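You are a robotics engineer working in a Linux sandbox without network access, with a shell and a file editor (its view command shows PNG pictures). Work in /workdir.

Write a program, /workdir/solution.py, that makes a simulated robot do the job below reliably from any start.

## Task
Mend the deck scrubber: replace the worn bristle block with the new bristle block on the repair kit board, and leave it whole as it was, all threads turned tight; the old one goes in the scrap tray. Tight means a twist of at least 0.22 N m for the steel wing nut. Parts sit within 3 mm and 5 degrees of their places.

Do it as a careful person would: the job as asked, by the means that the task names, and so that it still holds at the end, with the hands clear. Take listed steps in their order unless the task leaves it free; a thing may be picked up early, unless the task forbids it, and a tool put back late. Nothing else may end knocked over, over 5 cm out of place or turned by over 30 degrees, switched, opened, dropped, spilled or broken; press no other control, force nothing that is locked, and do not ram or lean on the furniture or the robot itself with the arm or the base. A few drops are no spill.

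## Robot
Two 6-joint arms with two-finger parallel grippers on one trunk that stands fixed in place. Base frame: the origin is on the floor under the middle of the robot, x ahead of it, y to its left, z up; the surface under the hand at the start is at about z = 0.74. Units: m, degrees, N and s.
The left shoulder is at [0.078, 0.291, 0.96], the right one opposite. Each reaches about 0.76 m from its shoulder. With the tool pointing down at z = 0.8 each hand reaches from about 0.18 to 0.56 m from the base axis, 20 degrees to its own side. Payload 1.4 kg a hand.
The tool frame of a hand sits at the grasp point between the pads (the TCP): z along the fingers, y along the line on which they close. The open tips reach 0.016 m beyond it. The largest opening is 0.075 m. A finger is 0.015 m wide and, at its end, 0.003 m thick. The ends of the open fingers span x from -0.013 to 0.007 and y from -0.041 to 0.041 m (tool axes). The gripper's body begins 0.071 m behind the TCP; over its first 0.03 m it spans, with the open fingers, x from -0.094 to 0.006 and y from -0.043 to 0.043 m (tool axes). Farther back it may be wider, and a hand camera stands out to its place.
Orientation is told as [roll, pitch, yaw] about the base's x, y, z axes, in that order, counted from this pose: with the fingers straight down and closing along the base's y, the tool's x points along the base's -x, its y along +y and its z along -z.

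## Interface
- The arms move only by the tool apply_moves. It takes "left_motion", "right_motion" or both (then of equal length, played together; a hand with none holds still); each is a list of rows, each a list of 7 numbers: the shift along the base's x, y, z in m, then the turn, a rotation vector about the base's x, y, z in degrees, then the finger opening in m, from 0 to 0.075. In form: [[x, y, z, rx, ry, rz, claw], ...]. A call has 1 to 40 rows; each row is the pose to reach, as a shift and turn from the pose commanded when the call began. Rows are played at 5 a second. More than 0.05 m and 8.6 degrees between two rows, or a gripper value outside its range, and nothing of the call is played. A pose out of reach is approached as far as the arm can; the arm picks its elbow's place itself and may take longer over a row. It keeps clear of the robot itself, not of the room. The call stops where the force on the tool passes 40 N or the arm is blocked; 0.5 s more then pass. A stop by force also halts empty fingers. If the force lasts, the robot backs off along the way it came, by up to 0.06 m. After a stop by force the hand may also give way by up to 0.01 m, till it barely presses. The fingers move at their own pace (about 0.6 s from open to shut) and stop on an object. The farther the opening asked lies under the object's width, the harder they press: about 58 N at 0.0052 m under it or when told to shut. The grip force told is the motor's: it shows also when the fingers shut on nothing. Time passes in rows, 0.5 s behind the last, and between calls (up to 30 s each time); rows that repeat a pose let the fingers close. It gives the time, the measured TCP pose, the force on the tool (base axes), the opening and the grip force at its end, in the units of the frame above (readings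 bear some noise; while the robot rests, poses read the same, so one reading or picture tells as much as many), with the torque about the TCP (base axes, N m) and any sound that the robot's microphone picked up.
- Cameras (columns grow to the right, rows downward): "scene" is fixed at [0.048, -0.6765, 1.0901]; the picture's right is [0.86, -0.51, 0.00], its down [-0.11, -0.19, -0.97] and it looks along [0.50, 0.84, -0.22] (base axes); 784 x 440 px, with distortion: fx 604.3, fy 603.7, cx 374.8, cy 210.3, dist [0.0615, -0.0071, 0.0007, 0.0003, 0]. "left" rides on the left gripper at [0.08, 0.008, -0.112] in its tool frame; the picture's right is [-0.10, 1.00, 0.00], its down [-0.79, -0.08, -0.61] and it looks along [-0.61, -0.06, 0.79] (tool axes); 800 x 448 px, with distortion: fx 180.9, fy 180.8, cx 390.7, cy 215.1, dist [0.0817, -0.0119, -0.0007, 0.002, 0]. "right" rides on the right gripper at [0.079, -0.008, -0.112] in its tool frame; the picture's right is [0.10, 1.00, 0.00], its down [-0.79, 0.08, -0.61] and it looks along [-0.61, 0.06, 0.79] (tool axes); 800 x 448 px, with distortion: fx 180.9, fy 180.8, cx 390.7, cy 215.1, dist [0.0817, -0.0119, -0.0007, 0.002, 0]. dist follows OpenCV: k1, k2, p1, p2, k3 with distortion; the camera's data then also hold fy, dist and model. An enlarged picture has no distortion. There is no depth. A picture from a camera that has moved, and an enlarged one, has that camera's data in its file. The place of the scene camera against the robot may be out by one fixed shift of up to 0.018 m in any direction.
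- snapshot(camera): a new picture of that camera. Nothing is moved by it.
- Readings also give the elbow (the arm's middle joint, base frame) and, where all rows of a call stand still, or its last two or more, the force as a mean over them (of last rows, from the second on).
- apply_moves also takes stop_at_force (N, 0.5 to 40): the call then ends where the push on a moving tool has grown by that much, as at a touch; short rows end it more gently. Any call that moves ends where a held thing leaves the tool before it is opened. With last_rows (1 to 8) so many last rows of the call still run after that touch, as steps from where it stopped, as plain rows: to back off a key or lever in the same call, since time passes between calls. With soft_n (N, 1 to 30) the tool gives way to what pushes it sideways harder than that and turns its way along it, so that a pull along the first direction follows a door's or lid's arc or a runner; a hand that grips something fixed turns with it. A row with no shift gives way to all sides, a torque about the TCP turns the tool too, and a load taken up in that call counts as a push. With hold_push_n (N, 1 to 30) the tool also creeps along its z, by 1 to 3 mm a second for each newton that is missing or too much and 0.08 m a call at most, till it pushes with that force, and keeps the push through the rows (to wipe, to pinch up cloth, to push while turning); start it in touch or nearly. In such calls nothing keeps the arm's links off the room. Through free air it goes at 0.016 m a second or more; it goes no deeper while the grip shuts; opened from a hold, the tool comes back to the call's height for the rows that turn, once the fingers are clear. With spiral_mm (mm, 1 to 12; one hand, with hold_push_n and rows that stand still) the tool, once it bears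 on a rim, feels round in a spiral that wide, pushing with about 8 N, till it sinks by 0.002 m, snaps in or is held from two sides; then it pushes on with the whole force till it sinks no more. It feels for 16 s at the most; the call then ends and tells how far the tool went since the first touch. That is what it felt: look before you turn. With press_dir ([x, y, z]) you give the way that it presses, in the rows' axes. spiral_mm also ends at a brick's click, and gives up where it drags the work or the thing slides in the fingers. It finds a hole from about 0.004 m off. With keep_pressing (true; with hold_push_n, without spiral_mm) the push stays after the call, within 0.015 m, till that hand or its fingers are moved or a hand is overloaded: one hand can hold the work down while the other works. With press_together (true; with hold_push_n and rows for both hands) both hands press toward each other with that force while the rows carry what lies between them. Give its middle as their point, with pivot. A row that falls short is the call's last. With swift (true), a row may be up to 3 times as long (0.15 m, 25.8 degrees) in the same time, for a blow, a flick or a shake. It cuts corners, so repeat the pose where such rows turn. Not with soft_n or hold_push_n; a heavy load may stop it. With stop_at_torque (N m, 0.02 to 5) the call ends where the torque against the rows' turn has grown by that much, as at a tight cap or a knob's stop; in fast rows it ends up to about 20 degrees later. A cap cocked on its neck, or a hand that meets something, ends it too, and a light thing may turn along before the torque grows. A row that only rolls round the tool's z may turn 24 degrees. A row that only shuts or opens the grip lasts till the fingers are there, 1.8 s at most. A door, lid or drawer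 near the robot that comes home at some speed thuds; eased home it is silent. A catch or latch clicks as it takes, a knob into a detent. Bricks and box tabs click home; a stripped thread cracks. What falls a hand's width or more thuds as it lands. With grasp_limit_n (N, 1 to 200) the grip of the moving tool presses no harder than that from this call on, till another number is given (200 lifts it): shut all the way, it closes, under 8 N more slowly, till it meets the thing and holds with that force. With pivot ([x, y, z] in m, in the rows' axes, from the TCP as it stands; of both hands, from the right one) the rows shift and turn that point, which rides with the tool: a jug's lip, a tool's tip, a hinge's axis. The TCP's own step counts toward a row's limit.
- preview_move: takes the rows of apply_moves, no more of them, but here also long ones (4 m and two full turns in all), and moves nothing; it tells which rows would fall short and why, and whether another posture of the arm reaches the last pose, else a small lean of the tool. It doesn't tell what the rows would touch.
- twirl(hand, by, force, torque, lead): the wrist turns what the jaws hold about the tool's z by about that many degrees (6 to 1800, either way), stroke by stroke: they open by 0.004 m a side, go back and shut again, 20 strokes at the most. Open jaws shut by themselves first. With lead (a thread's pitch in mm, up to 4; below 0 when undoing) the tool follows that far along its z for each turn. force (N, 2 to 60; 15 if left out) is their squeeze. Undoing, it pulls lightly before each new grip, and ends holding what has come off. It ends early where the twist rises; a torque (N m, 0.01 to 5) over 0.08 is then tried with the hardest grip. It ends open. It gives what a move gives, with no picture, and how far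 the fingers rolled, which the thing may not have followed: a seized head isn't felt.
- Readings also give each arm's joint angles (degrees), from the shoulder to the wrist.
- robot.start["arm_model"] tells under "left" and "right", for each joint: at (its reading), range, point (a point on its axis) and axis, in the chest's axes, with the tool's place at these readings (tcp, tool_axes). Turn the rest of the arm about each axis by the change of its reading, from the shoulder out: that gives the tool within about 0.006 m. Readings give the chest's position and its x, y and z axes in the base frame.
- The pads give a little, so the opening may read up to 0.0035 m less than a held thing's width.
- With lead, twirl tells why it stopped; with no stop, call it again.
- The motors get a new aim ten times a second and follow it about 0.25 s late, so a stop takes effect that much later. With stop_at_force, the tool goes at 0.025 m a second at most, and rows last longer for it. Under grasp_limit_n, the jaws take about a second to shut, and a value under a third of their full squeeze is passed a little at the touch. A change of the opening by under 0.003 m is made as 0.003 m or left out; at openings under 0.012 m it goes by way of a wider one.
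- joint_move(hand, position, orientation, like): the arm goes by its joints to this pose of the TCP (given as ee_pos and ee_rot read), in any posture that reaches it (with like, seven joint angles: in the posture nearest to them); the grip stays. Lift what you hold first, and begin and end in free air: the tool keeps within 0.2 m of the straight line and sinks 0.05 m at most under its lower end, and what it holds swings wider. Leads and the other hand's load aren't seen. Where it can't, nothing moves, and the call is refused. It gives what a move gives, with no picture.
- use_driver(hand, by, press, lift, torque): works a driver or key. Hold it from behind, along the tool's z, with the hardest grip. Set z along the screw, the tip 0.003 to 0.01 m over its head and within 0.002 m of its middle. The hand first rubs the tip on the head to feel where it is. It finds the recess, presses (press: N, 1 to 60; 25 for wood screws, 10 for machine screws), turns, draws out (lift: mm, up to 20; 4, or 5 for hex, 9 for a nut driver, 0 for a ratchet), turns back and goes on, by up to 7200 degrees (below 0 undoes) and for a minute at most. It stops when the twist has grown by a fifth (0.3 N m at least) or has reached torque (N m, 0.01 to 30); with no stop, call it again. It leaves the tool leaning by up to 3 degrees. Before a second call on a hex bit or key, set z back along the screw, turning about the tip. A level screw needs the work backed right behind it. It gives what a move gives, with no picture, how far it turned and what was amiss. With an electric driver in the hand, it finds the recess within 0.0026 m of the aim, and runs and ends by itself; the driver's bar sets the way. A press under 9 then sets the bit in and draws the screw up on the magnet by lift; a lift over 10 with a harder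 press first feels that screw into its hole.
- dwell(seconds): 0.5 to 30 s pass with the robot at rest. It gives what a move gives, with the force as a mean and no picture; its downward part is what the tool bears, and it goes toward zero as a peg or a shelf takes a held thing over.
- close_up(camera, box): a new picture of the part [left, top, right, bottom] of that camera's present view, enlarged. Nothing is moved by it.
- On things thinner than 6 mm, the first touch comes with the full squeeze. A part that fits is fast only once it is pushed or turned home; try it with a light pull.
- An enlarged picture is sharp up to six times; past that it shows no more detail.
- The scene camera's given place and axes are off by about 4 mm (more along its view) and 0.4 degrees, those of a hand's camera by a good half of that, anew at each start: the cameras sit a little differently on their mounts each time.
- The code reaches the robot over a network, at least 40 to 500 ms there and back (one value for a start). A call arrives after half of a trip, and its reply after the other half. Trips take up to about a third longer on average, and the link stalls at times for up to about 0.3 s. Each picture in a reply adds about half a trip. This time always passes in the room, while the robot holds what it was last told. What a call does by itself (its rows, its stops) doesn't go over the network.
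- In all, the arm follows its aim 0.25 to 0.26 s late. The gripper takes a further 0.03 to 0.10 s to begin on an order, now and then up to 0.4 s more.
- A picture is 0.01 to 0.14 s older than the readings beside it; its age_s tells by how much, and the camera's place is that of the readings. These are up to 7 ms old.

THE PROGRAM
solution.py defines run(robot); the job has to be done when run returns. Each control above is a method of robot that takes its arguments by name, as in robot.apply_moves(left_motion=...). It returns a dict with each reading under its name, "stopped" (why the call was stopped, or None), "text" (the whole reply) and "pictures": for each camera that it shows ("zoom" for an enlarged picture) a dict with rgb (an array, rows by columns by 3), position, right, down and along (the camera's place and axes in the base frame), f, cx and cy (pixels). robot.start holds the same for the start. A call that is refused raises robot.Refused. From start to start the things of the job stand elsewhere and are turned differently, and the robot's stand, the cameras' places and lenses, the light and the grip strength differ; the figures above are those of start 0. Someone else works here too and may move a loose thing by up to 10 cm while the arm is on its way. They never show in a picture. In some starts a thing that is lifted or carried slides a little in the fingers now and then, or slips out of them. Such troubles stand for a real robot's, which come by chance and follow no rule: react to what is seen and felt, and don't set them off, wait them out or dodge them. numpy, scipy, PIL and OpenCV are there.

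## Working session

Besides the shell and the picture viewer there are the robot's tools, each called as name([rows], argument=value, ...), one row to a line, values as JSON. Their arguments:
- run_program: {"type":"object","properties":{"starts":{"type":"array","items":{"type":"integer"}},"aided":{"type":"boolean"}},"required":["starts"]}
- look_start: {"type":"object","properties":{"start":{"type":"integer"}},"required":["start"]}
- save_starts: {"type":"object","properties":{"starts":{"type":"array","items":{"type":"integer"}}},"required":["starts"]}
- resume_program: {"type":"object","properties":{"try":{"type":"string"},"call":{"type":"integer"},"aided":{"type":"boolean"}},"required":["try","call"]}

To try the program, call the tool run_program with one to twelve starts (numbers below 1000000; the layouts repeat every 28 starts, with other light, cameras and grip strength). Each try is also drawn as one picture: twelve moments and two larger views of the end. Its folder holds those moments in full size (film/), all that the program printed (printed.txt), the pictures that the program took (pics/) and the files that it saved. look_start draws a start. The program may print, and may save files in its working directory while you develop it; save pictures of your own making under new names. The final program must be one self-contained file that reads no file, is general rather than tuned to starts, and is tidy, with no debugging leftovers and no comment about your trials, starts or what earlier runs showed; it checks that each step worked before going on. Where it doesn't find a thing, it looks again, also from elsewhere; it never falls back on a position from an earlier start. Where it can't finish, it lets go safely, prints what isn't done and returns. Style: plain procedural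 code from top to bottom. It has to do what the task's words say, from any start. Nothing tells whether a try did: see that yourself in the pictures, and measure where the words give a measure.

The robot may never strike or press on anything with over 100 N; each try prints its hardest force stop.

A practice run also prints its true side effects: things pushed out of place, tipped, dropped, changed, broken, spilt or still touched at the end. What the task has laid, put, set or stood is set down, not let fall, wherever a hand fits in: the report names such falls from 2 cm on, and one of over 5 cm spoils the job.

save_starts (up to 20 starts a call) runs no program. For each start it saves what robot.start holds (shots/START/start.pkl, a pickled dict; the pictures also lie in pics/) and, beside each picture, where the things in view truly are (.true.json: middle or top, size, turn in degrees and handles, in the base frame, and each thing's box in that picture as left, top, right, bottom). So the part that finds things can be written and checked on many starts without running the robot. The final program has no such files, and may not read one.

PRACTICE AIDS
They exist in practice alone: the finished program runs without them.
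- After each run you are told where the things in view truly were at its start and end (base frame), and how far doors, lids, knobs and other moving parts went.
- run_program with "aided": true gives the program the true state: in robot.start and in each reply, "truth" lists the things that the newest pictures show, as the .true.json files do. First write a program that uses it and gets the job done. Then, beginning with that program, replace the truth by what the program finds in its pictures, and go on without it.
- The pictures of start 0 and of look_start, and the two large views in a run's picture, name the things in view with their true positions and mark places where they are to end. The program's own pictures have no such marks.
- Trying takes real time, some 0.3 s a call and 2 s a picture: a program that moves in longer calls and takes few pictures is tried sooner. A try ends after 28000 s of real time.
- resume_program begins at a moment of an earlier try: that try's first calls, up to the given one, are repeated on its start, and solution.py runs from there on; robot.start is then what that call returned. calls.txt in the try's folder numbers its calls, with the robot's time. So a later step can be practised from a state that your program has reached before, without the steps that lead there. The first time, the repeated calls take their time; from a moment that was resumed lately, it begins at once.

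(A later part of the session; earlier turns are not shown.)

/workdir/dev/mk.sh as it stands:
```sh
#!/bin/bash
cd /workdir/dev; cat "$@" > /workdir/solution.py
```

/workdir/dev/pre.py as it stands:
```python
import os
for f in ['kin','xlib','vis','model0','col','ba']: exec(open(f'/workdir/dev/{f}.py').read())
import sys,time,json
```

```bash
cd /workdir/dev/s; ls -la; cat mk.sh; cat a_math.py b_model.py
```

```text
total 128
drwxr-xr-x 2 agent agent 4096 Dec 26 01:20 .
drwxr-xr-x 3 agent agent 4096 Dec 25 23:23 ..
-rw-r--r-- 1 agent agent 4055 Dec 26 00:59 a_math.py
-rw-r--r-- 1 agent agent 3853 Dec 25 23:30 b_model.py
-rw-r--r-- 1 agent agent 9415 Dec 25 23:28 c_vision.py
-rw-r--r-- 1 agent agent 9371 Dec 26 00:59 d_arm.py
-rw-r--r-- 1 agent agent 1927 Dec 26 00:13 e10.py
-rw-r--r-- 1 agent agent 2478 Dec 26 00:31 e11.py
-rw-r--r-- 1 agent agent 2150 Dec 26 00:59 e12.py
-rw-r--r-- 1 agent agent 1473 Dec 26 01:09 e13.py
-rw-r--r-- 1 agent agent 1172 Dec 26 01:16 e14.py
-rw-r--r-- 1 agent agent  494 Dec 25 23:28 e7.py
-rw-r--r-- 1 agent agent 1220 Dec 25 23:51 e8.py
-rw-r--r-- 1 agent agent 1845 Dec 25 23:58 e9.py
-rwxr-xr-x 1 agent agent  190 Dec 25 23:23 mk.sh
-rw-r--r-- 1 agent agent  263 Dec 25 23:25 ov.py
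-rw-r--r-- 1 agent agent 2125 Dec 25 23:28 pre.py
-rw-r--r-- 1 agent agent  562 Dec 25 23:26 t1.py
-rw-r--r-- 1 agent agent 1094 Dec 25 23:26 t2.py
-rw-r--r-- 1 agent agent  288 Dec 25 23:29 t3.py
-rw-r--r-- 1 agent agent  713 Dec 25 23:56 t4.py
-rw-r--r-- 1 agent agent  630 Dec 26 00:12 t5.py
-rw-r--r-- 1 agent agent  820 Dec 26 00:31 t6.py
-rw-r--r-- 1 agent agent  807 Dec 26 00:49 t7.py
-rw-r--r-- 1 agent agent  305 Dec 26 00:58 t8.py
-rw-r--r-- 1 agent agent 1214 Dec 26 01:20 t9.py
-rw-r--r-- 1 agent agent 6555 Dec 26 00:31 x_dbg.py
#!/bin/bash
cd /workdir/dev/s; cat a_math.py b_model.py c_vision.py d_arm.py $(ls e_*.py f_*.py 2>/dev/null) x_dbg.py "$@" > /workdir/solution.py; python3 -m py_compile /workdir/solution.py
from types import SimpleNamespace

import cv2
import numpy as np
from scipy.spatial import ConvexHull
from scipy.spatial.transform import Rotation


class Trouble(Exception):
    """A step did not work and cannot be put right."""


# ---------------------------------------------------------------- poses

DOWN = np.diag([-1.0, 1.0, -1.0])
FINGERTIP = (0, 0, 16)


def rotation(vector):
    return Rotation.from_rotvec(vector, degrees=True).as_matrix()


def rotation_vector(matrix):
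    return Rotation.from_matrix(matrix).as_rotvec(degrees=True)


def pose(matrix=np.eye(3), point=(0, 0, 0)):
    result = np.eye(4)
    result[:3, :3], result[:3, 3] = matrix, point
    return result


def inverse(T):
    return pose(T[:3, :3].T, -T[:3, :3].T @ T[:3, 3])


def carry(T, points):
    return np.asarray(points, float) @ T[:3, :3].T + T[:3, 3]


def place(x=0, y=0, z=0, yaw=0):
    return pose(rotation([0, 0, yaw]), (x, y, z))


def twist(six):
    return pose(rotation(six[3:]), six[:3])


def untwist(T):
    return np.r_[T[:3, 3], rotation_vector(T[:3, :3])]


def difference(A, B):
    """Shift and turn that lead from pose A to pose B, in the outer frame."""
    return np.r_[B[:3, 3] - A[:3, 3], rotation_vector(B[:3, :3] @ A[:3, :3].T)]


def moved(T, six):
    return pose(rotation(six[3:]) @ T[:3, :3], T[:3, 3] + six[:3])


def heading(T):
    return np.degrees(np.arctan2(T[1, 0], T[0, 0]))


def wrap(angle, period=360):
    return (angle + period / 2) % period - period / 2


def square(matrix):
    u, _, vt = np.linalg.svd(matrix)
    return u @ vt


def tool(point, yaw=0, lean=0, roll=0, at=FINGERTIP):
    """Tool pose with its point `at` on `point`; the fingers' fins face `yaw` and the tips lead by `lean`."""
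    R = rotation([0, 0, yaw]) @ rotation([roll, 0, 0]) @ rotation([0, -lean, 0]) @ DOWN
    return pose(R, np.asarray(point, float) - R @ at)


def attitude(T):
    """A tool pose as fingertip, tilt and yaw, which can be blended."""
    x, y, z, w = Rotation.from_matrix(T[:3, :3] @ DOWN).as_quat()
    yaw = wrap(2 * np.degrees(np.arctan2(z, w)))
    return np.r_[carry(T, FINGERTIP), rotation_vector(rotation([0, 0, -yaw]) @ T[:3, :3] @ DOWN)[:2], yaw]


def from_attitude(six):
    R = rotation([0, 0, six[5]]) @ rotation([*six[3:5], 0]) @ DOWN
    return pose(R, six[:3] - R @ FINGERTIP)


# ---------------------------------------------------------------- arm kinematics

JOINTS = [0, 1, 3, 4, 5, 6]


def arm_model(start, name):
    model = start['arm_model'][name]
    chest = pose(square(np.array(start['chest axes']).T), np.array(start['chest position']) * 1000)
    axes = np.array(model['axis'])[JOINTS] @ chest[:3, :3].T
    return SimpleNamespace(
        rest=np.array(model['at'])[JOINTS], limits=np.array(model['range'])[JOINTS],
        points=carry(chest, np.array(model['point'])[JOINTS] * 1000), axes=axes / np.linalg.norm(axes, axis=1)[:, None],
        tool=chest @ pose(square(np.array(model['tool_axes']).T), np.array(model['tcp']) * 1000))


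def forward(arm, angles):
    """Tool pose at these joint angles, and its change per degree of each joint."""
    T, axes, points = np.eye(4), [], []
    for R, axis, point in zip(rotation(arm.axes * (angles - arm.rest)[:, None]), arm.axes, arm.points):
        axes.append(T[:3, :3] @ axis)
        points.append(carry(T, point))
        T = T @ pose(R, point - R @ point)
    T = T @ arm.tool
    return T, np.vstack([np.radians(np.cross(axes, T[:3, 3] - points)).T, np.transpose(axes)])


def backward(arm, goal, angles, limits):
    """Joint angles within the limits for a tool pose, and by how much they miss it."""
    weight = np.array([1, 1, 1, 3, 3, 3])
    for _ in range(40):
        T, J = forward(arm, angles)
        miss = difference(T, goal) * weight
        if np.linalg.norm(miss) < 0.01:
            break
        J = J * weight[:, None]
        step = np.linalg.solve(J.T @ J + 0.003 * np.eye(6), J.T @ miss)
        angles = np.clip(angles + step * min(1, 20 / np.abs(step).max()), *limits.T)
    return angles, np.linalg.norm(miss)


# ---------------------------------------------------------------- shapes, as lists of convex solids

def solid(points, colour='', edges=True):
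    points = np.asarray(points, float)
    hull = ConvexHull(points)
    normals = hull.equations[:, :3]
    found = [(*np.delete(corners, k), i, j) for i, corners in enumerate(hull.simplices)
             for k, j in enumerate(hull.neighbors[i]) if j > i and normals[i] @ normals[j] < 0.99999]
    a, b, i, j = np.transpose(found)
    return SimpleNamespace(
        points=points, planes=np.unique(hull.equations.round(5) + 0.0, axis=0), colour=colour, edges=edges,
        a=points[a], b=points[b], left=normals[i], right=normals[j], sharp=(normals[i] * normals[j]).sum(1) < 0.85)


def prism(outline, bottom, top, colour='', edges=True):
    return solid([(x, y, z) for z in (bottom, top) for x, y in outline], colour, edges)


def cuboid(x0, x1, y0, y1, bottom, top, colour='', edges=True):
    return prism([(x0, y0), (x1, y0), (x1, y1), (x0, y1)], bottom, top, colour, edges)


def post(y, rings, colour=''):
    turns = np.arange(20) * np.pi / 10
    return solid([(r * np.cos(t), y + r * np.sin(t), z) for r, z in rings for t in turns], colour)


def mirrored(half, y=0):
    return [(x, y + side * width) for x, width in half for side in (-1, 1)]


def block_shape(colour, bristles, height):
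    """Origin under the middle of the flange; x points to the end that goes in first."""
    tufts = [(x, y, z) for z, half in ((23.85, [(-19, 15.5), (38, 15.5)]), (height, [(-20.5, 17.5), (39.5, 17.5)]))
             for x, y in mirrored(half)]
    return [prism(mirrored([(-40, 21.5), (37, 21.5), (40, 18.5)]), 0, 5.6, colour),
            cuboid(-20.2, 38.9, -16.45, 16.45, 5.6, 23.85, colour), solid(tufts, bristles, False)]


def finger_shape(opening, margin=0.0):
    """Both fingers in the tool frame: their ends alone, or with a margin the whole gripper as a screen."""
    end = [(6.3, 0.33, 15.6), (6.3, 1.4, 16.1), (6.3, 3, 15.6), (-5.7, 0.33, 15.6), (-5.7, 3, 15.6),
           (6.5, 2.1, -10), (6.5, 7.4, -10), (-32, 2.1, -10), (-32, 4.1, -10)]
    root = end[5:] + [(7, 4, -71), (7, 23, -55), (-95, 4, -71), (-75, 21, -55)]
    pad = np.array([(x, y, z) for x in (-1, 1) for y in (-1, 1) for z in (-1, 1)]) * margin
    pieces = [(np.array(piece)[:, None] + pad).reshape(-1, 3) for piece in ([end, root] if margin else [end])]
    return [solid((piece + (0, opening / 2, 0)) * (1, side, 1), 'dark', not margin) for piece in pieces for side in (-1, 1)]


PLATE_TOP, BAR_SEAT, BAR_THICK, STUD_TOP, PIN_Y = 11.8, 17.5, 10.95, 39.5, 113.0
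SLOTS, SEATED_X, TRAY = (-84, -28, 28, 84), 34.0, (29, 235)
NUT_SEAT = BAR_SEAT + BAR_THICK

HOLDER = [cuboid(-35.9, 77.8, -122, 122, 0, PLATE_TOP), cuboid(74, 78.7, -122, 122, PLATE_TOP, 21.5),
          post(0, [(4, PLATE_TOP), (4, STUD_TOP - 1.5), (2.8, STUD_TOP)])]
HOLDER += [post(y, [(3, PLATE_TOP), (3, 31.6), (1.9, 33.7)]) for y in (-PIN_Y, PIN_Y)]
HOLDER += [prism(mirrored(half, y), bottom, top) for y in (-112, -56, 0, 56, 112) for half, bottom, top in (
    ([(21.1, 7.6), (25, 9.7), (74, 9.7)], 18.7, 21.45), ([(14.1, 2.8), (18.3, 5.8), (74, 5.8)], PLATE_TOP, 18.7))]
BOARD = [cuboid(-91.1, 118.2, -310, 310, -9, 0, 'wood'), cuboid(-47, 105, 174, 296, 0, 29, 'orange', False)]
BOARD += [cuboid(x, x + a, side * 123.65 + side * b, side * 131.2, 0, 5.9) for side in (-1, 1)
          for x, a, b in ((-45, 7.55, -23.85), (-45, 31.4, 0), (87.85, -7.55, -23.85), (87.85, -31.4, 0))]
BAR = [cuboid(-11, 11, -122, 122, 0, BAR_THICK, 'red')]
NUT = [post(0, [(8.5, 0), (8.5, 10.5)])]
NUT += [solid([(x, side * r, z) for x in (-1.9, 1.9) for r, z in ((7.5, 2.5), (7.5, 10.5), (12.7, 20.3), (17.5, 20.5), (19.5, 18), (18.2, 7))])
        for side in (-1, 1)]
NEW_BLOCK, WORN_BLOCK = block_shape('blue', 'gold', 53.5), block_shape('grey', 'black', 35.5)
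```

```bash
cd /workdir/dev/s; cat c_vision.py d_arm.py
```

```text
# ---------------------------------------------------------------- fitting shapes to a picture
# A scene is a list of (shape, pose in the camera's frame).

WORK_VIEW, TIP_VIEW = [220, 70, 560, 260], [315, 150, 465, 234]
SHADES = dict(red=(16, -7, -9), blue=(-8, -2, 10), gold=(9, 1, -10), orange=(18, -2, -16), wood=(6, 0, -6),
              grey=(-5, -5, -3), black=(-5, -5, -5), dark=(-10, -10, -10))
HUES = dict(red=(358, 12, 0.22, 1.1), orange=(21, 11, 0.42, 1.1), gold=(43, 12, 0.55, 1.1),
            blue=(216, 16, 0.38, 1.1), wood=(38, 24, 0.06, 0.48))


def project(view, points):
    depth = np.maximum(points[..., 2], 0.1)
    x, y = points[..., 0] / depth, points[..., 1] / depth
    if 'dist' in view:
        k1, k2, p1, p2, k3 = view['dist']
        r2 = x * x + y * y
        gain = 1 + r2 * (k1 + r2 * (k2 + r2 * k3))
        x, y = x * gain + 2 * p1 * x * y + p2 * (r2 + 2 * x * x), y * gain + p1 * (r2 + 2 * y * y) + 2 * p2 * x * y
        x = np.where(r2 > 5.5, 1e3, x)
    return np.stack([view['cx'] + view['f'] * x, view['cy'] + view.get('fy', view['f']) * y], -1)


def camera_pose(view):
    return pose(square(np.array([view['right'], view['down'], view['along']]).T), np.array(view['position']) * 1000)


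def in_picture(view, points, border=4):
    pixels, (height, width) = project(view, points), view['rgb'].shape[:2]
    return (points[..., 2] > 20) & (pixels >= border).all(-1) & (pixels < (width - border, height - border)).all(-1)


def tint(view, colour):
    """How much each pixel looks like this colour, from 0 to 1."""
    if 'hsv' not in view:
        view['hsv'] = cv2.cvtColor(cv2.GaussianBlur(view['rgb'].astype(np.float32) / 255, (0, 0), 0.8), cv2.COLOR_RGB2HSV)
    if colour not in view:
        hue, saturation, value = cv2.split(view['hsv'])
        middle, width, low, high = HUES[colour]
        ramps = ((width - np.abs(wrap(hue - middle))) / 6, (saturation - low) / 0.1, (high - saturation) / 0.1, (value - 0.12) / 0.06)
        view[colour] = np.clip(np.array(ramps) + 0.5, 0, 1).prod(0)
    return view[colour]


def lookup(image, pixels):
    u, v = np.rint(pixels[..., 0]).astype(int), np.rint(pixels[..., 1]).astype(int)
    height, width = image.shape
    return np.where((u >= 0) & (u < width) & (v >= 0) & (v < height), image[v.clip(0, height - 1), u.clip(0, width - 1)], 0)


def trace(scene, rays, shrink=0.0):
    """Depth (in ray lengths) and colour of the first solid on each ray from the camera."""
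    depth, colour = np.full(len(rays), np.inf), np.full(len(rays), '', 'U8')
    for shape, T in scene:
        eye, local = inverse(T)[:3, 3], rays @ T[:3, :3]
        for body in shape:
            slope = body.planes[:, :3] @ local.T
            cut = -(body.planes[:, :3] @ eye + body.planes[:, 3] + shrink)[:, None] / np.where(slope == 0, 1e-12, slope)
            enter, leave = np.where(slope < 0, cut, 0).max(0), np.where(slope >= 0, cut, np.inf).min(0)
            hit = (enter < leave) & (enter < depth)
            depth[hit], colour[hit] = enter[hit], body.colour
    return depth, colour


def outline(view, shape, T, screens, gap=6):
    """Points along the visible edges of a shape, and the edges' directions, in the shape's frame."""
    eye, starts, ends = inverse(T)[:3, 3], [], []
    for body in shape:
        if body.edges:
            left, right = ((body.left * (eye - body.a)).sum(1) > 0), ((body.right * (eye - body.a)).sum(1) > 0)
            drawn = (left != right) | (left & right & body.sharp)
            starts.append(body.a[drawn])
            ends.append(body.b[drawn])
    starts, along = np.vstack(starts), np.vstack(ends) - np.vstack(starts)
    lengths = np.linalg.norm(along, axis=1)
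    counts = np.ceil(lengths / 0.7).astype(int)
    edge = np.repeat(np.arange(len(counts)), counts)
    stride = along[edge] / counts[edge, None]
    points = starts[edge] + stride * (np.arange(len(edge)) - (np.cumsum(counts) - counts)[edge] + 0.5)[:, None]
    run = np.linalg.norm(project(view, carry(T, points + stride)) - project(view, carry(T, points)), axis=1)
    seen = np.diff(np.cumsum(run * in_picture(view, carry(T, points))) // gap, prepend=0) > 0
    seen[seen] = trace([(shape, T)] + screens, carry(T, points[seen]), 0.2)[0] >= 1
    return points[seen], (along / lengths[:, None])[edge[seen]]


def rays_through(view, pixels):
    return np.c_[(pixels - (view['cx'], view['cy'])) / view['f'], np.ones(len(pixels))]


def nearest_edges(view, scene, points, directions, reach):
    """For each outline point of the scene's first shape: the picture's edge near it, the way across, and a weight.

    Far off, only the step in colour that the scene foretells counts; close by, any edge that is not against it."""
    if 'smooth' not in view:
        view['smooth'] = cv2.GaussianBlur(np.sqrt(view['rgb'].astype(np.float32) / 255), (0, 0), 0.7)
    pixels = project(view, carry(scene[0][1], points))
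    along = project(view, carry(scene[0][1], points + 0.1 * directions)) - pixels
    along /= np.linalg.norm(along, axis=1)[:, None] + 1e-12
    across = along[:, ::-1] * (-1, 1)
    sides = trace(scene, rays_through(view, np.vstack([pixels + 2 * across, pixels - 2 * across])))[1]
    foretold = np.subtract(*np.array([SHADES.get(side, (0, 0, 0)) for side in sides]).reshape(2, -1, 3)) / 100
    size = np.linalg.norm(foretold, axis=1)

    steps = np.arange(-reach - 1.5, reach + 1.51, 0.5)
    grid = pixels[:, None] + steps[:, None] * across[:, None]
    profile = sum(cv2.remap(view['smooth'], (grid + k * along[:, None]).astype(np.float32), None, cv2.INTER_LINEAR,
                            borderMode=cv2.BORDER_REPLICATE) for k in range(-2, 3))
    change, steps = (profile[:, 4:] - profile[:, :-4]) / 10, steps[3:-3]
    agreed = (change * foretold[:, None]).sum(-1) / (size[:, None] + 1e-9)
    grey = change.mean(-1)
    strength = np.sqrt(grey ** 2 + 3 * ((change - grey[..., None]) ** 2).sum(-1)) * (agreed > -0.004)
    if reach > 4 and np.mean(size > 0.05) > 0.15:
        strength = 1.7 * agreed.clip(0) * (size > 0.05)[:, None]

    before, peak, after = strength[:, :-2], strength[:, 1:-1], strength[:, 2:]
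    merit = np.where((peak >= before) & (peak > after), peak * np.exp(-0.5 * (steps / (0.7 * reach)) ** 2), 0)
    best = np.arange(len(points)), merit.argmax(1)
    before, peak, after = before[best], peak[best], after[best]
    offset = steps[best[1]] + 0.5 * np.clip(0.5 * (before - after) / np.minimum(before - 2 * peak + after, -1e-9), -1, 1)
    return pixels + offset[:, None] * across, across, (merit[best] > 0) * np.clip((peak - 0.004) / 0.03, 0, 1)


def fit(view, shape, T, screens, reaches=(8, 5, 3, 2), spread=(20, 20, 20, 10, 10, 10), rigid=False):
    """Pull a shape onto the picture's edges; `spread` is how far (mm, degrees) it may be from T in its own axes.

    With `rigid`, the screens move along with it. Gives the pose, the share of the visible outline that lies on edges,
    and the number of points on that outline."""
    first, stiffness = T, np.diag(1 / np.square(spread, dtype=float))
    for reach in reaches:
        shift = T @ inverse(first) if rigid else np.eye(4)
        others = [(other, where if other[0].colour == 'dark' else shift @ where) for other, where in screens]
        points, directions = outline(view, shape, T, others, 10 if reach > 4 else 6)
        if len(points) < 8:
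            return first, 0.0, 0
        found, across, weight = nearest_edges(view, [(shape, T)] + others, points, directions, reach)
        for power in (1, 1, 2, 2):
            misses = [((project(view, carry(T @ twist(step), points)) - found) * across).sum(1)
                      for step in np.eye(7, 6, -1) * 0.01]
            J = (np.array(misses[1:]) - misses[0]).T / 0.01
            trust = weight / (1 + (misses[0] / (0.3 * reach)) ** 2) ** power
            T = T @ twist(-np.linalg.solve(J.T @ (J * trust[:, None]) + stiffness,
                                           J.T @ (trust * misses[0]) + stiffness @ untwist(inverse(first) @ T)))
    return T, np.mean(np.minimum(2 * weight, 1) * np.exp(-0.5 * (misses[0] / 0.7) ** 2)), len(points)


def colour_patches(view, scene, step=8):
    """Rays through the coloured parts of a scene, by colour."""
    height, width = view['rgb'].shape[:2]
    rays = rays_through(view, np.mgrid[step / 2:width:step, step / 2:height:step].reshape(2, -1).T)
    colours = trace(scene, rays)[1]
    patches = {colour: rays[colours == colour] for colour in ('red', 'blue', 'gold', 'orange')}
    return {colour: patch[::1 + len(patch) // 90] for colour, patch in patches.items() if len(patch) >= 5}


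def swing_onto_colours(view, scene, span):
    """The small turn of the camera that lays the scene's colours best onto the picture's."""
    patches, R = colour_patches(view, scene), np.eye(3)
    for reach, roll in ((span, 0.7 * span), (span / 6, 0.3 * span)):
        grid = np.linspace(-reach, reach, 19)
        turns = np.stack(np.meshgrid(grid, grid, np.linspace(-roll, roll, 5)), -1).reshape(-1, 3)
        tried = rotation(turns) @ R
        score = sum(lookup(tint(view, colour), project(view, rays @ tried.transpose(0, 2, 1))).mean(1)
                    for colour, rays in patches.items())
        R = tried[(score - 0.002 * np.linalg.norm(turns, axis=1)).argmax()]
    return pose(R)


def transformed(shape, T):
    return [solid(carry(T, body.points), body.colour, body.edges) for body in shape]


# ---------------------------------------------------------------- the hands: where they truly are, and moving them
# All goals are true tool poses in the holder's frame. Each hand learns from its own camera by how much its joints
# read wrong and where the holder stands (its `belief`: six joint offsets, then the holder's x, y, z and yaw).

def read_pose(reply, name):
    R = Rotation.from_euler('xyz', reply[name + '_ee_rot'], degrees=True).as_matrix() @ DOWN
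    return pose(R, np.array(reply[name + '_ee_pos']) * 1000)


def new_hand(job, name, holder):
    hand = SimpleNamespace(name=name, job=job, arm=arm_model(job.reply, name), command=read_pose(job.reply, name), claw=75.0,
                           belief=np.r_[np.zeros(6), holder], doubt=np.diag(np.square([1.5] * 3 + [3] * 3 + [20, 20, 5, 4])),
                           trim=np.zeros(6), mount=None)
    hand.goal, hand.last_seen = true_pose(hand), angles(hand)
    return hand


def angles(hand):
    return np.array(hand.job.reply[hand.name + '_joint angles'])[JOINTS]


def opening(hand):
    return hand.job.reply[hand.name + '_gripper_width'] * 1000


def true_pose(hand, belief=None):
    belief = hand.belief if belief is None else belief
    error = inverse(forward(hand.arm, angles(hand))[0]) @ forward(hand.arm, angles(hand) + belief[:6])[0]
    return inverse(place(*belief[6:])) @ read_pose(hand.job.reply, hand.name) @ error


def rows_through(hand, goals, step, turn):
    """Rows that lead through the goals in steps of at most `step` mm and `turn` degrees."""
    joints, last, rows = angles(hand) + hand.belief[:6], hand.command, []
    for goal in goals:
        wanted = place(*hand.belief[6:]) @ goal
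        joints = backward(hand.arm, wanted, joints, hand.arm.limits + [-10, 10])[0]
        target = moved(wanted @ inverse(forward(hand.arm, joints)[0]) @ forward(hand.arm, joints - hand.belief[:6])[0], hand.trim)
        leg = difference(last, target)
        count = int(max(1, np.ceil(np.linalg.norm(leg[:3]) / step - 0.05), np.ceil(np.linalg.norm(leg[3:]) / turn - 0.05)))
        rows += [moved(last, leg * (k + 1) / count) for k in range(count)]
        last = target
    hand.goal = goals[-1]
    return rows


def play(motions, **options):
    """Play lists of commanded poses, one list per hand. Tells why the robot stopped early, if it did."""
    job, count = motions[0][0].job, max(len(rows) for _, rows in motions)
    for first in range(0, count, 40):
        for hand, rows in motions:
            part = [rows[min(k, len(rows) - 1)] for k in range(first, min(first + 40, count))]
            options[hand.name + '_motion'] = [
                [*map(float, difference(hand.command, row) / (1000, 1000, 1000, 1, 1, 1)), float(hand.claw) / 1000] for row in part]
            hand.command = part[-1]
        job.reply = job.robot.apply_moves(**options)
        raw(motions)
        if job.reply['stopped']:
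            for hand, _ in motions:
                hand.command, hand.goal, hand.trim = read_pose(job.reply, hand.name), true_pose(hand), np.zeros(6)
            return job.reply['stopped']
    return None


def move(hand, *goals, step=10, turn=6, **options):
    return play([(hand, rows_through(hand, goals, step, turn))], **options)


def reachable(hand, *goals):
    """Whether the arm gets to all these goals with its elbow bent and its joints clear of their stops."""
    limits = hand.arm.limits + hand.belief[:6, None] + np.outer([2, 2, 24, 2, 2, 1.5], [1, -1])
    wanted = [place(*hand.belief[6:]) @ goal for goal in goals]
    return all(backward(hand.arm, T, np.r_[hand.arm.rest[:5], np.clip(attitude(T)[5], -100, 100)], limits)[1] < 0.5 for T in wanted)


def way_to(hand, goals):
    """Poses that take the fingertips straight through the goals; the fins never swing past the robot's side."""
    frame = place(*hand.belief[6:])
    marks = [attitude(frame @ T) for T in [true_pose(hand), *goals]]
    return [inverse(frame) @ from_attitude(a + share * (b - a)) for a, b in zip(marks, marks[1:])
            for share in np.linspace(0, 1, int(np.linalg.norm((b - a)[3:]) // 7.5) + 2)[1:]]


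def travel(hand, *goals):
    """Go through free air."""
    for _ in range(2):
        hand.trim = np.zeros(6)
        stopped = move(hand, *way_to(hand, goals), step=35, turn=8)
        lag = difference(read_pose(hand.job.reply, hand.name), hand.command)
        if not stopped and np.linalg.norm(lag[:3]) < 15 and np.linalg.norm(lag[3:]) < 6:
            return
        note('RESYNC', lag, stopped, hand.job.reply['text'][:200].replace('\n', ' '))
        hand.command, goals = read_pose(hand.job.reply, hand.name), goals[-1:]
    raise Trouble('the %s hand does not get where it has to go' % hand.name)


def jaws(hand, claw, **options):
    hand.claw = claw
    play([(hand, [hand.command] * 3)], **options)
    return opening(hand)


def settle(hand, within=0.6, axes=(1, 1, 1), tries=6):
    """Creep up on the last goal, which the soft joints miss by some millimetres. Tells how far off it still is."""
    for attempt in range(tries + 1):
        miss = difference(true_pose(hand), hand.goal) * np.r_[axes, 1, 1, 1]
        if VERBOSE: note('   miss', miss)
        if np.linalg.norm(miss[:3]) < within or attempt == tries:
            return np.linalg.norm(miss[:3])
        hand.trim += 0.35 * (miss.reshape(2, 3) @ place(*hand.belief[6:])[:3, :3].T).ravel()
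        move(hand, hand.goal)


def correct(hand, gain):
    """Make up in later moves for what the soft joints have missed the last goal by. Tells the miss."""
    miss = difference(true_pose(hand), hand.goal)
    if VERBOSE: note('   miss', miss)
    hand.trim += gain * (np.clip(miss, -5, 5).reshape(2, 3) @ place(*hand.belief[6:])[:3, :3].T).ravel()
    return miss[:3]


def raised(T, height):
    return place(z=height) @ T


def descend(hand, goal, heights=(6, 0)):
    """Come down on a goal in stages, each of which corrects the one before. Tells the miss at the end."""
    for height in heights:
        correct(hand, 0.8)
        move(hand, raised(goal, height), step=5)
    return correct(hand, 0)


def picture(hand, box=WORK_VIEW):
    return dict(hand.job.robot.close_up(camera=hand.name, box=box)['pictures']['zoom'])


def calibrate(hand):
    """Find the open fingertips in the hand's picture, which tells how the camera sits on its mount."""
    view, shape = picture(hand, TIP_VIEW), finger_shape(75)
    given = inverse(camera_pose(view)) @ read_pose(hand.job.reply, hand.name)
    fits = [fit(view, shape, given @ place(x, y), [], (14, 8, 5, 3, 2), (4, 4, 4, 0.1, 0.1, 0.1))
            for x in (-3, 0, 3) for y in (-3, 0, 3)]
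    hand.mount, score, _ = max(fits, key=lambda found: found[1])
    note('mount', hand.name, untwist(inverse(given) @ hand.mount), score)
    return score > 0.3


def screens(hand, view, without=()):
    """Everything that may hide something from this hand's camera."""
    job = hand.job
    parts = [(part.shape, view['frame'] @ part.pose) for name, part in job.parts.items() if name not in without]
    return parts + [(BOARD, view['frame']), (finger_shape(opening(hand), 1.5), hand.mount)]


def register(job, view, frame, hand_screen):
    """Fit the holder and all that sits fast on it, first along with the board, which it stands a little loose on."""
    fixed = [body for part in job.parts.values() if part.fixed for body in transformed(part.shape, part.pose)]
    loose = [part for part in job.parts.values() if not part.fixed]
    hiding = lambda T: [(part.shape, T @ part.pose) for part in loose] + hand_screen
    frame = fit(view, fixed + BOARD, frame, hiding(frame), (20, 12, 7), rigid=True)[0]
    return fit(view, fixed, frame, hiding(frame) + [(BOARD, frame)], (5, 3, 2, 2), rigid=True)


def look(hand, span=0):
    """Take a picture and bring the hand's belief into line with how the holder shows in it."""
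    job, view = hand.job, picture(hand)
    view['frame'] = expected = hand.mount @ inverse(true_pose(hand))
    if span:
        expected = swing_onto_colours(view, screens(hand, view), span) @ expected
    fits = []
    for x, y in ((0, 0), (0, 5), (0, -5), (5, 0), (-5, 0), (0, 12), (0, -12), (10, 0), (-10, 0)):
        fits.append(register(job, view, expected @ place(x, y), [(finger_shape(opening(hand), 1.5), hand.mount)]))
        frame, view['score'], count = max(fits, key=lambda found: found[1])
        if len(fits) >= 3 and view['score'] > 0.5:
            break
    seen = inverse(frame) @ hand.mount
    note('look', hand.name, difference(true_pose(hand), seen), np.array([f[1] for f in fits]), count)
    if view['score'] > 0.42:
        view['frame'] = frame
        learn(hand, seen)
    record(hand, view)
    return view


def learn(hand, seen):
    """One step of a Kalman filter, from a tool pose that was seen."""
    hand.doubt += np.diag(np.r_[0.15 + 0.01 * np.abs(angles(hand) - hand.last_seen), np.zeros(4)] ** 2)
    hand.last_seen, before = angles(hand), hand.belief
    for _ in range(3):
        now = true_pose(hand)
        J = np.array([difference(now, true_pose(hand, hand.belief + step)) for step in np.eye(10) * 0.01]).T / 0.01
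        gain = hand.doubt @ J.T @ np.linalg.inv(J @ hand.doubt @ J.T + np.diag([0.1 ** 2] * 6))
        hand.belief = before + gain @ (difference(now, seen) + J @ (hand.belief - before))
    hand.doubt = hand.doubt - gain @ J @ hand.doubt
```

```bash
cd /workdir/dev/s; cat x_dbg.py pre.py; cat e12.py; cat t9.py
```

```text
import pickle
np.set_printoptions(precision=2, suppress=True, linewidth=170)
LOG = []; VERBOSE = False
NOTES = open('notes.txt', 'w') if 'glob' not in dir() else None
def note(*a):
    print(*[(round(float(v), 2) if isinstance(v, (float, np.floating)) else v) for v in a], file=NOTES, flush=True)
def draw(view, scene, scale=1):
    im = cv2.resize(view['rgb'][..., ::-1], None, fx=scale, fy=scale, interpolation=cv2.INTER_CUBIC)
    for i, (shape, T) in enumerate(scene):
        if not any(b.edges for b in shape): continue
        P, _ = outline(view, shape, T, scene[:i] + scene[i + 1:], gap=3)
        col = [(0, 255, 0), (255, 255, 0), (255, 0, 255), (0, 255, 255)][i % 4]
        for u, v in (project(view, carry(T, P)) + 0.5) * scale - 0.5:
            im[int(round(v)):int(round(v)) + scale, int(round(u)):int(round(u)) + scale] = col
    return im
def record(hand, view, tag=''):
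    job = hand.job
    ok, jpg = cv2.imencode('.png', view['rgb'])
    LOG.append(dict(tag=tag, hand=hand.name, png=jpg, view={k: view[k] for k in ('f', 'cx', 'cy', 'frame', 'score', 'position', 'right', 'down', 'along') if k in view}, mount=hand.mount, w=opening(hand),
                    parts={k: (p.pose.copy(), p.fixed) for k, p in job.parts.items()}, t=job.reply['time'], belief=hand.belief.copy()))
RAW = []
def raw(motions):
    for hand, _ in motions: RAW.append(dict(hand=hand.name, arm=hand.arm, cmd=hand.command.copy(), r={k: v for k, v in hand.job.reply.items() if k not in ('pictures', 'truth')}))
def dump():
    pickle.dump(RAW, open('raw.pkl', 'wb'))
    pickle.dump(LOG, open('log.pkl', 'wb'))
def shot(hand, tag, box=WORK_VIEW):
    v = picture(hand, box); v['frame'] = hand.mount @ inverse(true_pose(hand))
    cv2.imwrite(f'v{len(LOG):03d}_{tag}.png', v['rgb'][..., ::-1]); record(hand, v, tag); return v
def scene_shot(job, P, w, tag):
    if not hasattr(job, 'sc'): job.sc = job.robot.snapshot(camera='scene')['pictures']['scene']
    c = carry(inverse(camera_pose(job.sc)) @ job.TH, P); u, v = project(job.sc, c); k = job.sc['f'] * w / c[2] / 2
    r = job.robot.close_up(camera='scene', box=[int(x) for x in (max(0, u - k), max(0, v - k * .56), min(784, u + k), min(440, v + k * .56))])
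    job.n = getattr(job, 'n', 0) + 1
    cv2.imwrite(f's{job.n:03d}_{tag}.png', r['pictures']['zoom']['rgb'][..., ::-1]); return r
def truth(job, name, cam='scene'):
    r = job.robot.snapshot(camera=cam)
    return [(carry(inverse(job.TH), np.array(t['centre']) * 1000), t['yaw'], t.get('size')) for t in r['truth'] if t['name'] == name]
def show(hand, tag=''):
    r = hand.job.reply; n = hand.name; R = place(*hand.belief[6:])[:3, :3]
    note(tag, 't', r['time'], 'tip', carry(true_pose(hand), FINGERTIP), 'yaw', wrap(heading(true_pose(hand)) + 180), 'lag', R.T @ difference(read_pose(r, n), hand.command)[:3], 'F', R.T @ r[n + '_ft_force'], 'M', R.T @ r[n + '_moment'], 'w', opening(hand), r[n + '_finger_force'], r['stopped'] or '', r.get('sound') or '')
def part(shape, T, fixed=True):
    return SimpleNamespace(shape=shape, pose=T, fixed=fixed)
CALLS = [0]
class Counting:
    def __init__(self, robot): self.r = robot; self.Refused = robot.Refused; self.start = robot.start
    def __getattr__(self, name):
        def call(**k):
            CALLS[0] += 1
            return getattr(self.r, name)(**k)
        return call
def checkpoint(job, tag):
    robot, reply = job.robot, job.reply; job.robot = None; job.reply = {k: v for k, v in reply.items() if k != 'pictures'}
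    pickle.dump((job, CALLS[0]), open(f'cp_{tag}.pkl', 'wb')); job.robot, job.reply = robot, reply
    note('CHECKPOINT', tag, 'call', CALLS[0], 't', reply['time'])
def restore(robot, run, tag):
    job, CALLS[0] = pickle.load(open(f'/workdir/runs/{run}/cp_{tag}.pkl', 'rb')); job.robot = Counting(robot)
    note('restored', job.reply['time'], robot.start['time']); return job
def sweep(L, G, angles):
    out = []; job = L.job
    for a in angles:
        move(L, G(a)); out.append('%d:%.0f/%.2f/%.1f' % (a, wrap(heading(true_pose(L)) + 180), job.reply[L.name + '_moment'][2], opening(L)))
        if job.reply['stopped']: note(job.reply['stopped'][:80]); break
        if job.reply.get('sound'): out.append(str(job.reply['sound']))
    note(' '.join(out)); return a
def tru(job, name, cam):
    r = job.robot.snapshot(camera=cam)
    return [(carry(inverse(job.TH), np.array(t['centre']) * 1000), t['yaw'], t.get('tilt')) for t in r['truth'] if t['name'] == name]
def begin(robot, hands=('left', 'right')):
    job = SimpleNamespace(robot=Counting(robot), reply=dict(robot.start))
    if 'arm_model' not in job.reply: job.reply['arm_model'] = pickle.load(open('/workdir/shots/0/start.pkl', 'rb'))['arm_model']
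    b = [t for t in job.robot.snapshot(camera='scene')['truth'] if t['name'] == 'clamp bar'][0]
    holder = np.r_[np.array(b['centre'][:2]) * 1000, 749, b['yaw'] + 90]; job.TH = place(*holder)
    job.parts = dict(holder=part(HOLDER, place()), bar=part(BAR, place(z=BAR_SEAT)), nut=part(NUT, place(z=NUT_SEAT), False))
    for y in SLOTS: job.parts['worn' if y == -28 else y] = part(WORN_BLOCK if y == -28 else NEW_BLOCK, place(SEATED_X, y, PLATE_TOP))
    job.left, job.right = new_hand(job, 'left', holder), new_hand(job, 'right', holder)
    for h, sg in ((job.left, 1), (job.right, -1)):
        h.park = inverse(job.TH) @ tool((300, 330 * sg, 950), 0, 10); travel(h, moved(true_pose(h), np.r_[0, 0, max(0, 130 - true_pose(h)[2, 3]), 0, 0, 0]), h.park); jaws(h, 75)
    for h, sg in ((job.right, -1), (job.left, 1)):
        if h.name not in hands: continue
        travel(h, tool((-63, 150 * sg, 195), 0, 25)); calibrate(h)
        travel(h, tool((-40, 40 * sg, 110), 0, 20)); look(h, 7); look(h)
        if sg < 0: travel(h, h.park)
    return job
def keep(job):
    pickle.dump(state_of(job), open('state.pkl', 'wb'))
def taus(hand):
    r = hand.job.reply; J = forward(hand.arm, angles(hand))[1]
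    return np.degrees(J[:3].T / 1000) @ r[hand.name + '_ft_force'] + J[3:].T @ r[hand.name + '_moment']
NUT_VIEW = [320, 150, 470, 234]
def see_nut(hand, z0=NUT_SEAT, yaws=range(0, 180, 15), box=NUT_VIEW):
    job = hand.job; view = picture(hand, box); view['frame'] = hand.mount @ inverse(true_pose(hand))
    scr = screens(hand, view, ['nut'])
    fits = [fit(view, NUT, view['frame'] @ place(z=z0, yaw=a), scr, (10, 6, 3, 2), (.3, .3, 3, .1, .1, 10)) for a in yaws]
    T, s, n = max(fits, key=lambda f: f[1]); job.parts['nut'].pose = N = inverse(view['frame']) @ T
    record(hand, view, 'nut'); note('nut', N[:3, 3], heading(N), s, n)
    return N
import glob, sys, time, json
for f in ['a_math.py','b_model.py','c_vision.py','d_arm.py']+sorted(glob.glob('/workdir/dev/s/[ef]_*.py'))+['x_dbg.py']:
    exec(open(f if f[0]=='/' else '/workdir/dev/s/'+f).read())
def load(run):
    log=pickle.load(open(glob.glob(f'/workdir/runs/{run}/log.pkl')[0],'rb'))
    return log
def view_of(e):
    v=dict(e['view']); v['rgb']=cv2.imdecode(e['png'],1); return v
def shape_of(k):
    return dict(holder=HOLDER,board=BOARD,bar=BAR,nut=NUT,worn=WORN_BLOCK).get(k,NEW_BLOCK)
def scene_of(e,frame=None):
    frame=e['view']['frame'] if frame is None else frame
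    return [(shape_of(k),frame@p[0]) for k,p in e['parts'].items() if k!='board']+[(BOARD,frame)]+[(finger_shape(e['w'],1.5),e['mount'])]
def sheet(ims,cols,out='/tmp/m.png',width=None):
    ims=list(ims)
    if width: ims=[cv2.resize(i,(width,int(i.shape[0]*width/i.shape[1])),interpolation=cv2.INTER_AREA) for i in ims]
    while len(ims)%cols: ims.append(np.zeros_like(ims[0]))
    cv2.imwrite(out,np.vstack([np.hstack(ims[i:i+cols]) for i in range(0,len(ims),cols)]))
def label(im,t):
    im=np.ascontiguousarray(im); cv2.putText(im,str(t),(3,16),0,0.55,(0,0,0),3); cv2.putText(im,str(t),(3,16),0,0.55,(0,255,255),1); return im
def job_of(e): return SimpleNamespace(parts={k:part(shape_of(k),*p) for k,p in e['parts'].items() if k!='board'})
def look_off(e,v,start): return register(job_of(e),v,start,[(finger_shape(e['w'],1.5),e['mount'])])
def resid_img(e,v,T,scale=2):
    im=cv2.resize(v['rgb'][...,::-1],None,fx=scale,fy=scale,interpolation=cv2.INTER_CUBIC); sc=scene_of(e,T)
    for i,(sh,W) in enumerate(sc[:-1]):
        o=sc[:i]+sc[i+1:]; P,D=outline(v,sh,W,o,6)
        if not len(P): continue
        q,n,w=nearest_edges(v,[(sh,W)]+o,P,D,3); p=project(v,carry(W,P))
        for a,b,ww in zip(p,q,w):
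            A=((a+.5)*scale-.5); B=A+(b-a)*scale*5
            if ww>0.2: cv2.line(im,tuple(A.round().astype(int)),tuple(B.round().astype(int)),(0,255,0) if np.linalg.norm(b-a)<0.6 else (255,0,255),1)
            cv2.circle(im,tuple(A.round().astype(int)),1,(0,255,0) if ww>0.2 else (255,128,0),-1)
    return im
HUB = lambda z, a: place(yaw=a) @ tool((-2, 0, z + 2), 0, 40, at=(6.3, 0, 16))
WING = lambda z, a: place(yaw=a) @ tool((-14, 0, z + 12), 0, 7)
def nut_in(hand, view, z0):
    job = hand.job; scr = screens(hand, view, ['nut'])
    fits = [fit(view, NUT, view['frame'] @ place(z=z0, yaw=a), scr, (6, 4, 3, 2), (.3, .3, 2, .1, .1, 10)) for a in range(0, 180, 12)]
    T, s, n = max(fits, key=lambda f: f[1] * f[2] ** .5); job.parts['nut'].pose = N = inverse(view['frame']) @ T
    note('nut', N[:3, 3], wrap(heading(N) + 90, 180), s, n, ''); return wrap(heading(N) + 90, 180)
def run(robot):
    job = restore(robot, '022_start0', 'placed'); L = job.left; hub = False; w = 83; zn = 35.5; turned = 0
    for k in range(24):
        G = HUB if hub else WING
        L.claw = 22 if hub else 10; travel(L, G(zn + 22, min(w, 83))); view = look(L); nut_in(L, view, zn)
        t = tru(job, 'steel wing nut', 'left')[0]; w = wrap(t[1] + 2, 180) - 2; note(k, t, w, zn, turned)
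        job.parts['nut'].pose = place(z=zn, yaw=w + 90); w0 = w
        note(descend(L, G(zn, min(w, 83)))); jaws(L, 0); show(L, 'hub' if hub else 'wing')
        if hub:
            a = sweep(L, lambda a: HUB(zn, a), [a for a in range(50, -10, -4) if a < w]); hub = False; w = a + 20
        else:
            stop = move(L, *[WING(zn - .3, a) for a in np.linspace(min(w, 83), -98, int((w + 94) / 6) + 2)[1:]], stop_at_torque=0.3)
            show(L, 'end'); w = wrap(heading(true_pose(L)) + 180)
            if stop:
                if 30 < w < 58: hub = True
                else:
                    checkpoint(job, 'tight%d' % k); a = w
                    for i in range(8):
                        a -= 2; move(L, WING(zn, a)); show(L, 'more'); note(tru(job, 'steel wing nut', 'left'))
                    if abs(job.reply['left_moment'][2]) > .4: break
                    w = a
        turned += w0 - w; zn = max(NUT_SEAT, 35.5 - (turned + 94) / 360 * 1.25); w = wrap(w + 2, 180) - 2
        jaws(L, 22 if G is HUB else 10); move(L, raised(L.goal, 24))
    jaws(L, 10); move(L, raised(L.goal, 24)); note(tru(job, 'steel wing nut', 'left')); checkpoint(job, 'end')
    dump()
exec(open('/workdir/dev/s/pre.py').read())
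for st,hold in ((0,(476,50,749,0)),(3,(443,18,749,45))):
    s=pickle.load(open(f'/workdir/shots/{st}/start.pkl','rb'))
    for name,sg in (('left',1),('right',-1)):
        h=SimpleNamespace(arm=arm_model(s,name),belief=np.r_[np.zeros(6),hold])
        for tag,y,yaw,leans in (('in',122.5,-90,(20,25,30,35,40)),('out',108,90,(-5,0,5,10))):
            for lean in leans:
                G=lambda a: tool((0,sg*y,2),sg*yaw+a,lean,at=(6.3,0,16))
                P=[place(z=17.5),place(z=70),place(-76,0,50),place(-76,0,0)]
                print(st,name,tag,lean,[a for a in range(-20,21,4) if reachable(h,*[p@G(a) for p in P])])
        for y in (-84,-28,28,84):
            print(st,name,'slot',y,[lean for lean in range(0,55,5) if reachable(h,*[tool((x,y,z),0,lean) for x in (43,-15) for z in (25,90)])])
        print(st,name,'tray',[lean for lean in range(0,55,5) if reachable(h,*[tool((29,235,z),0,lean) for z in (15,90)])])
        for x,y in ((0,0),(-24,60),(-24,-75),(-60,60)):
          for yaw in (-90,90):
            print(st,name,'nut out',x,y,yaw,[lean for lean in range(-5,25,5) if reachable(h,*[place(x,y,z,yaw)@tool((14,0,12),0,lean) for z in (12,60)])])
```

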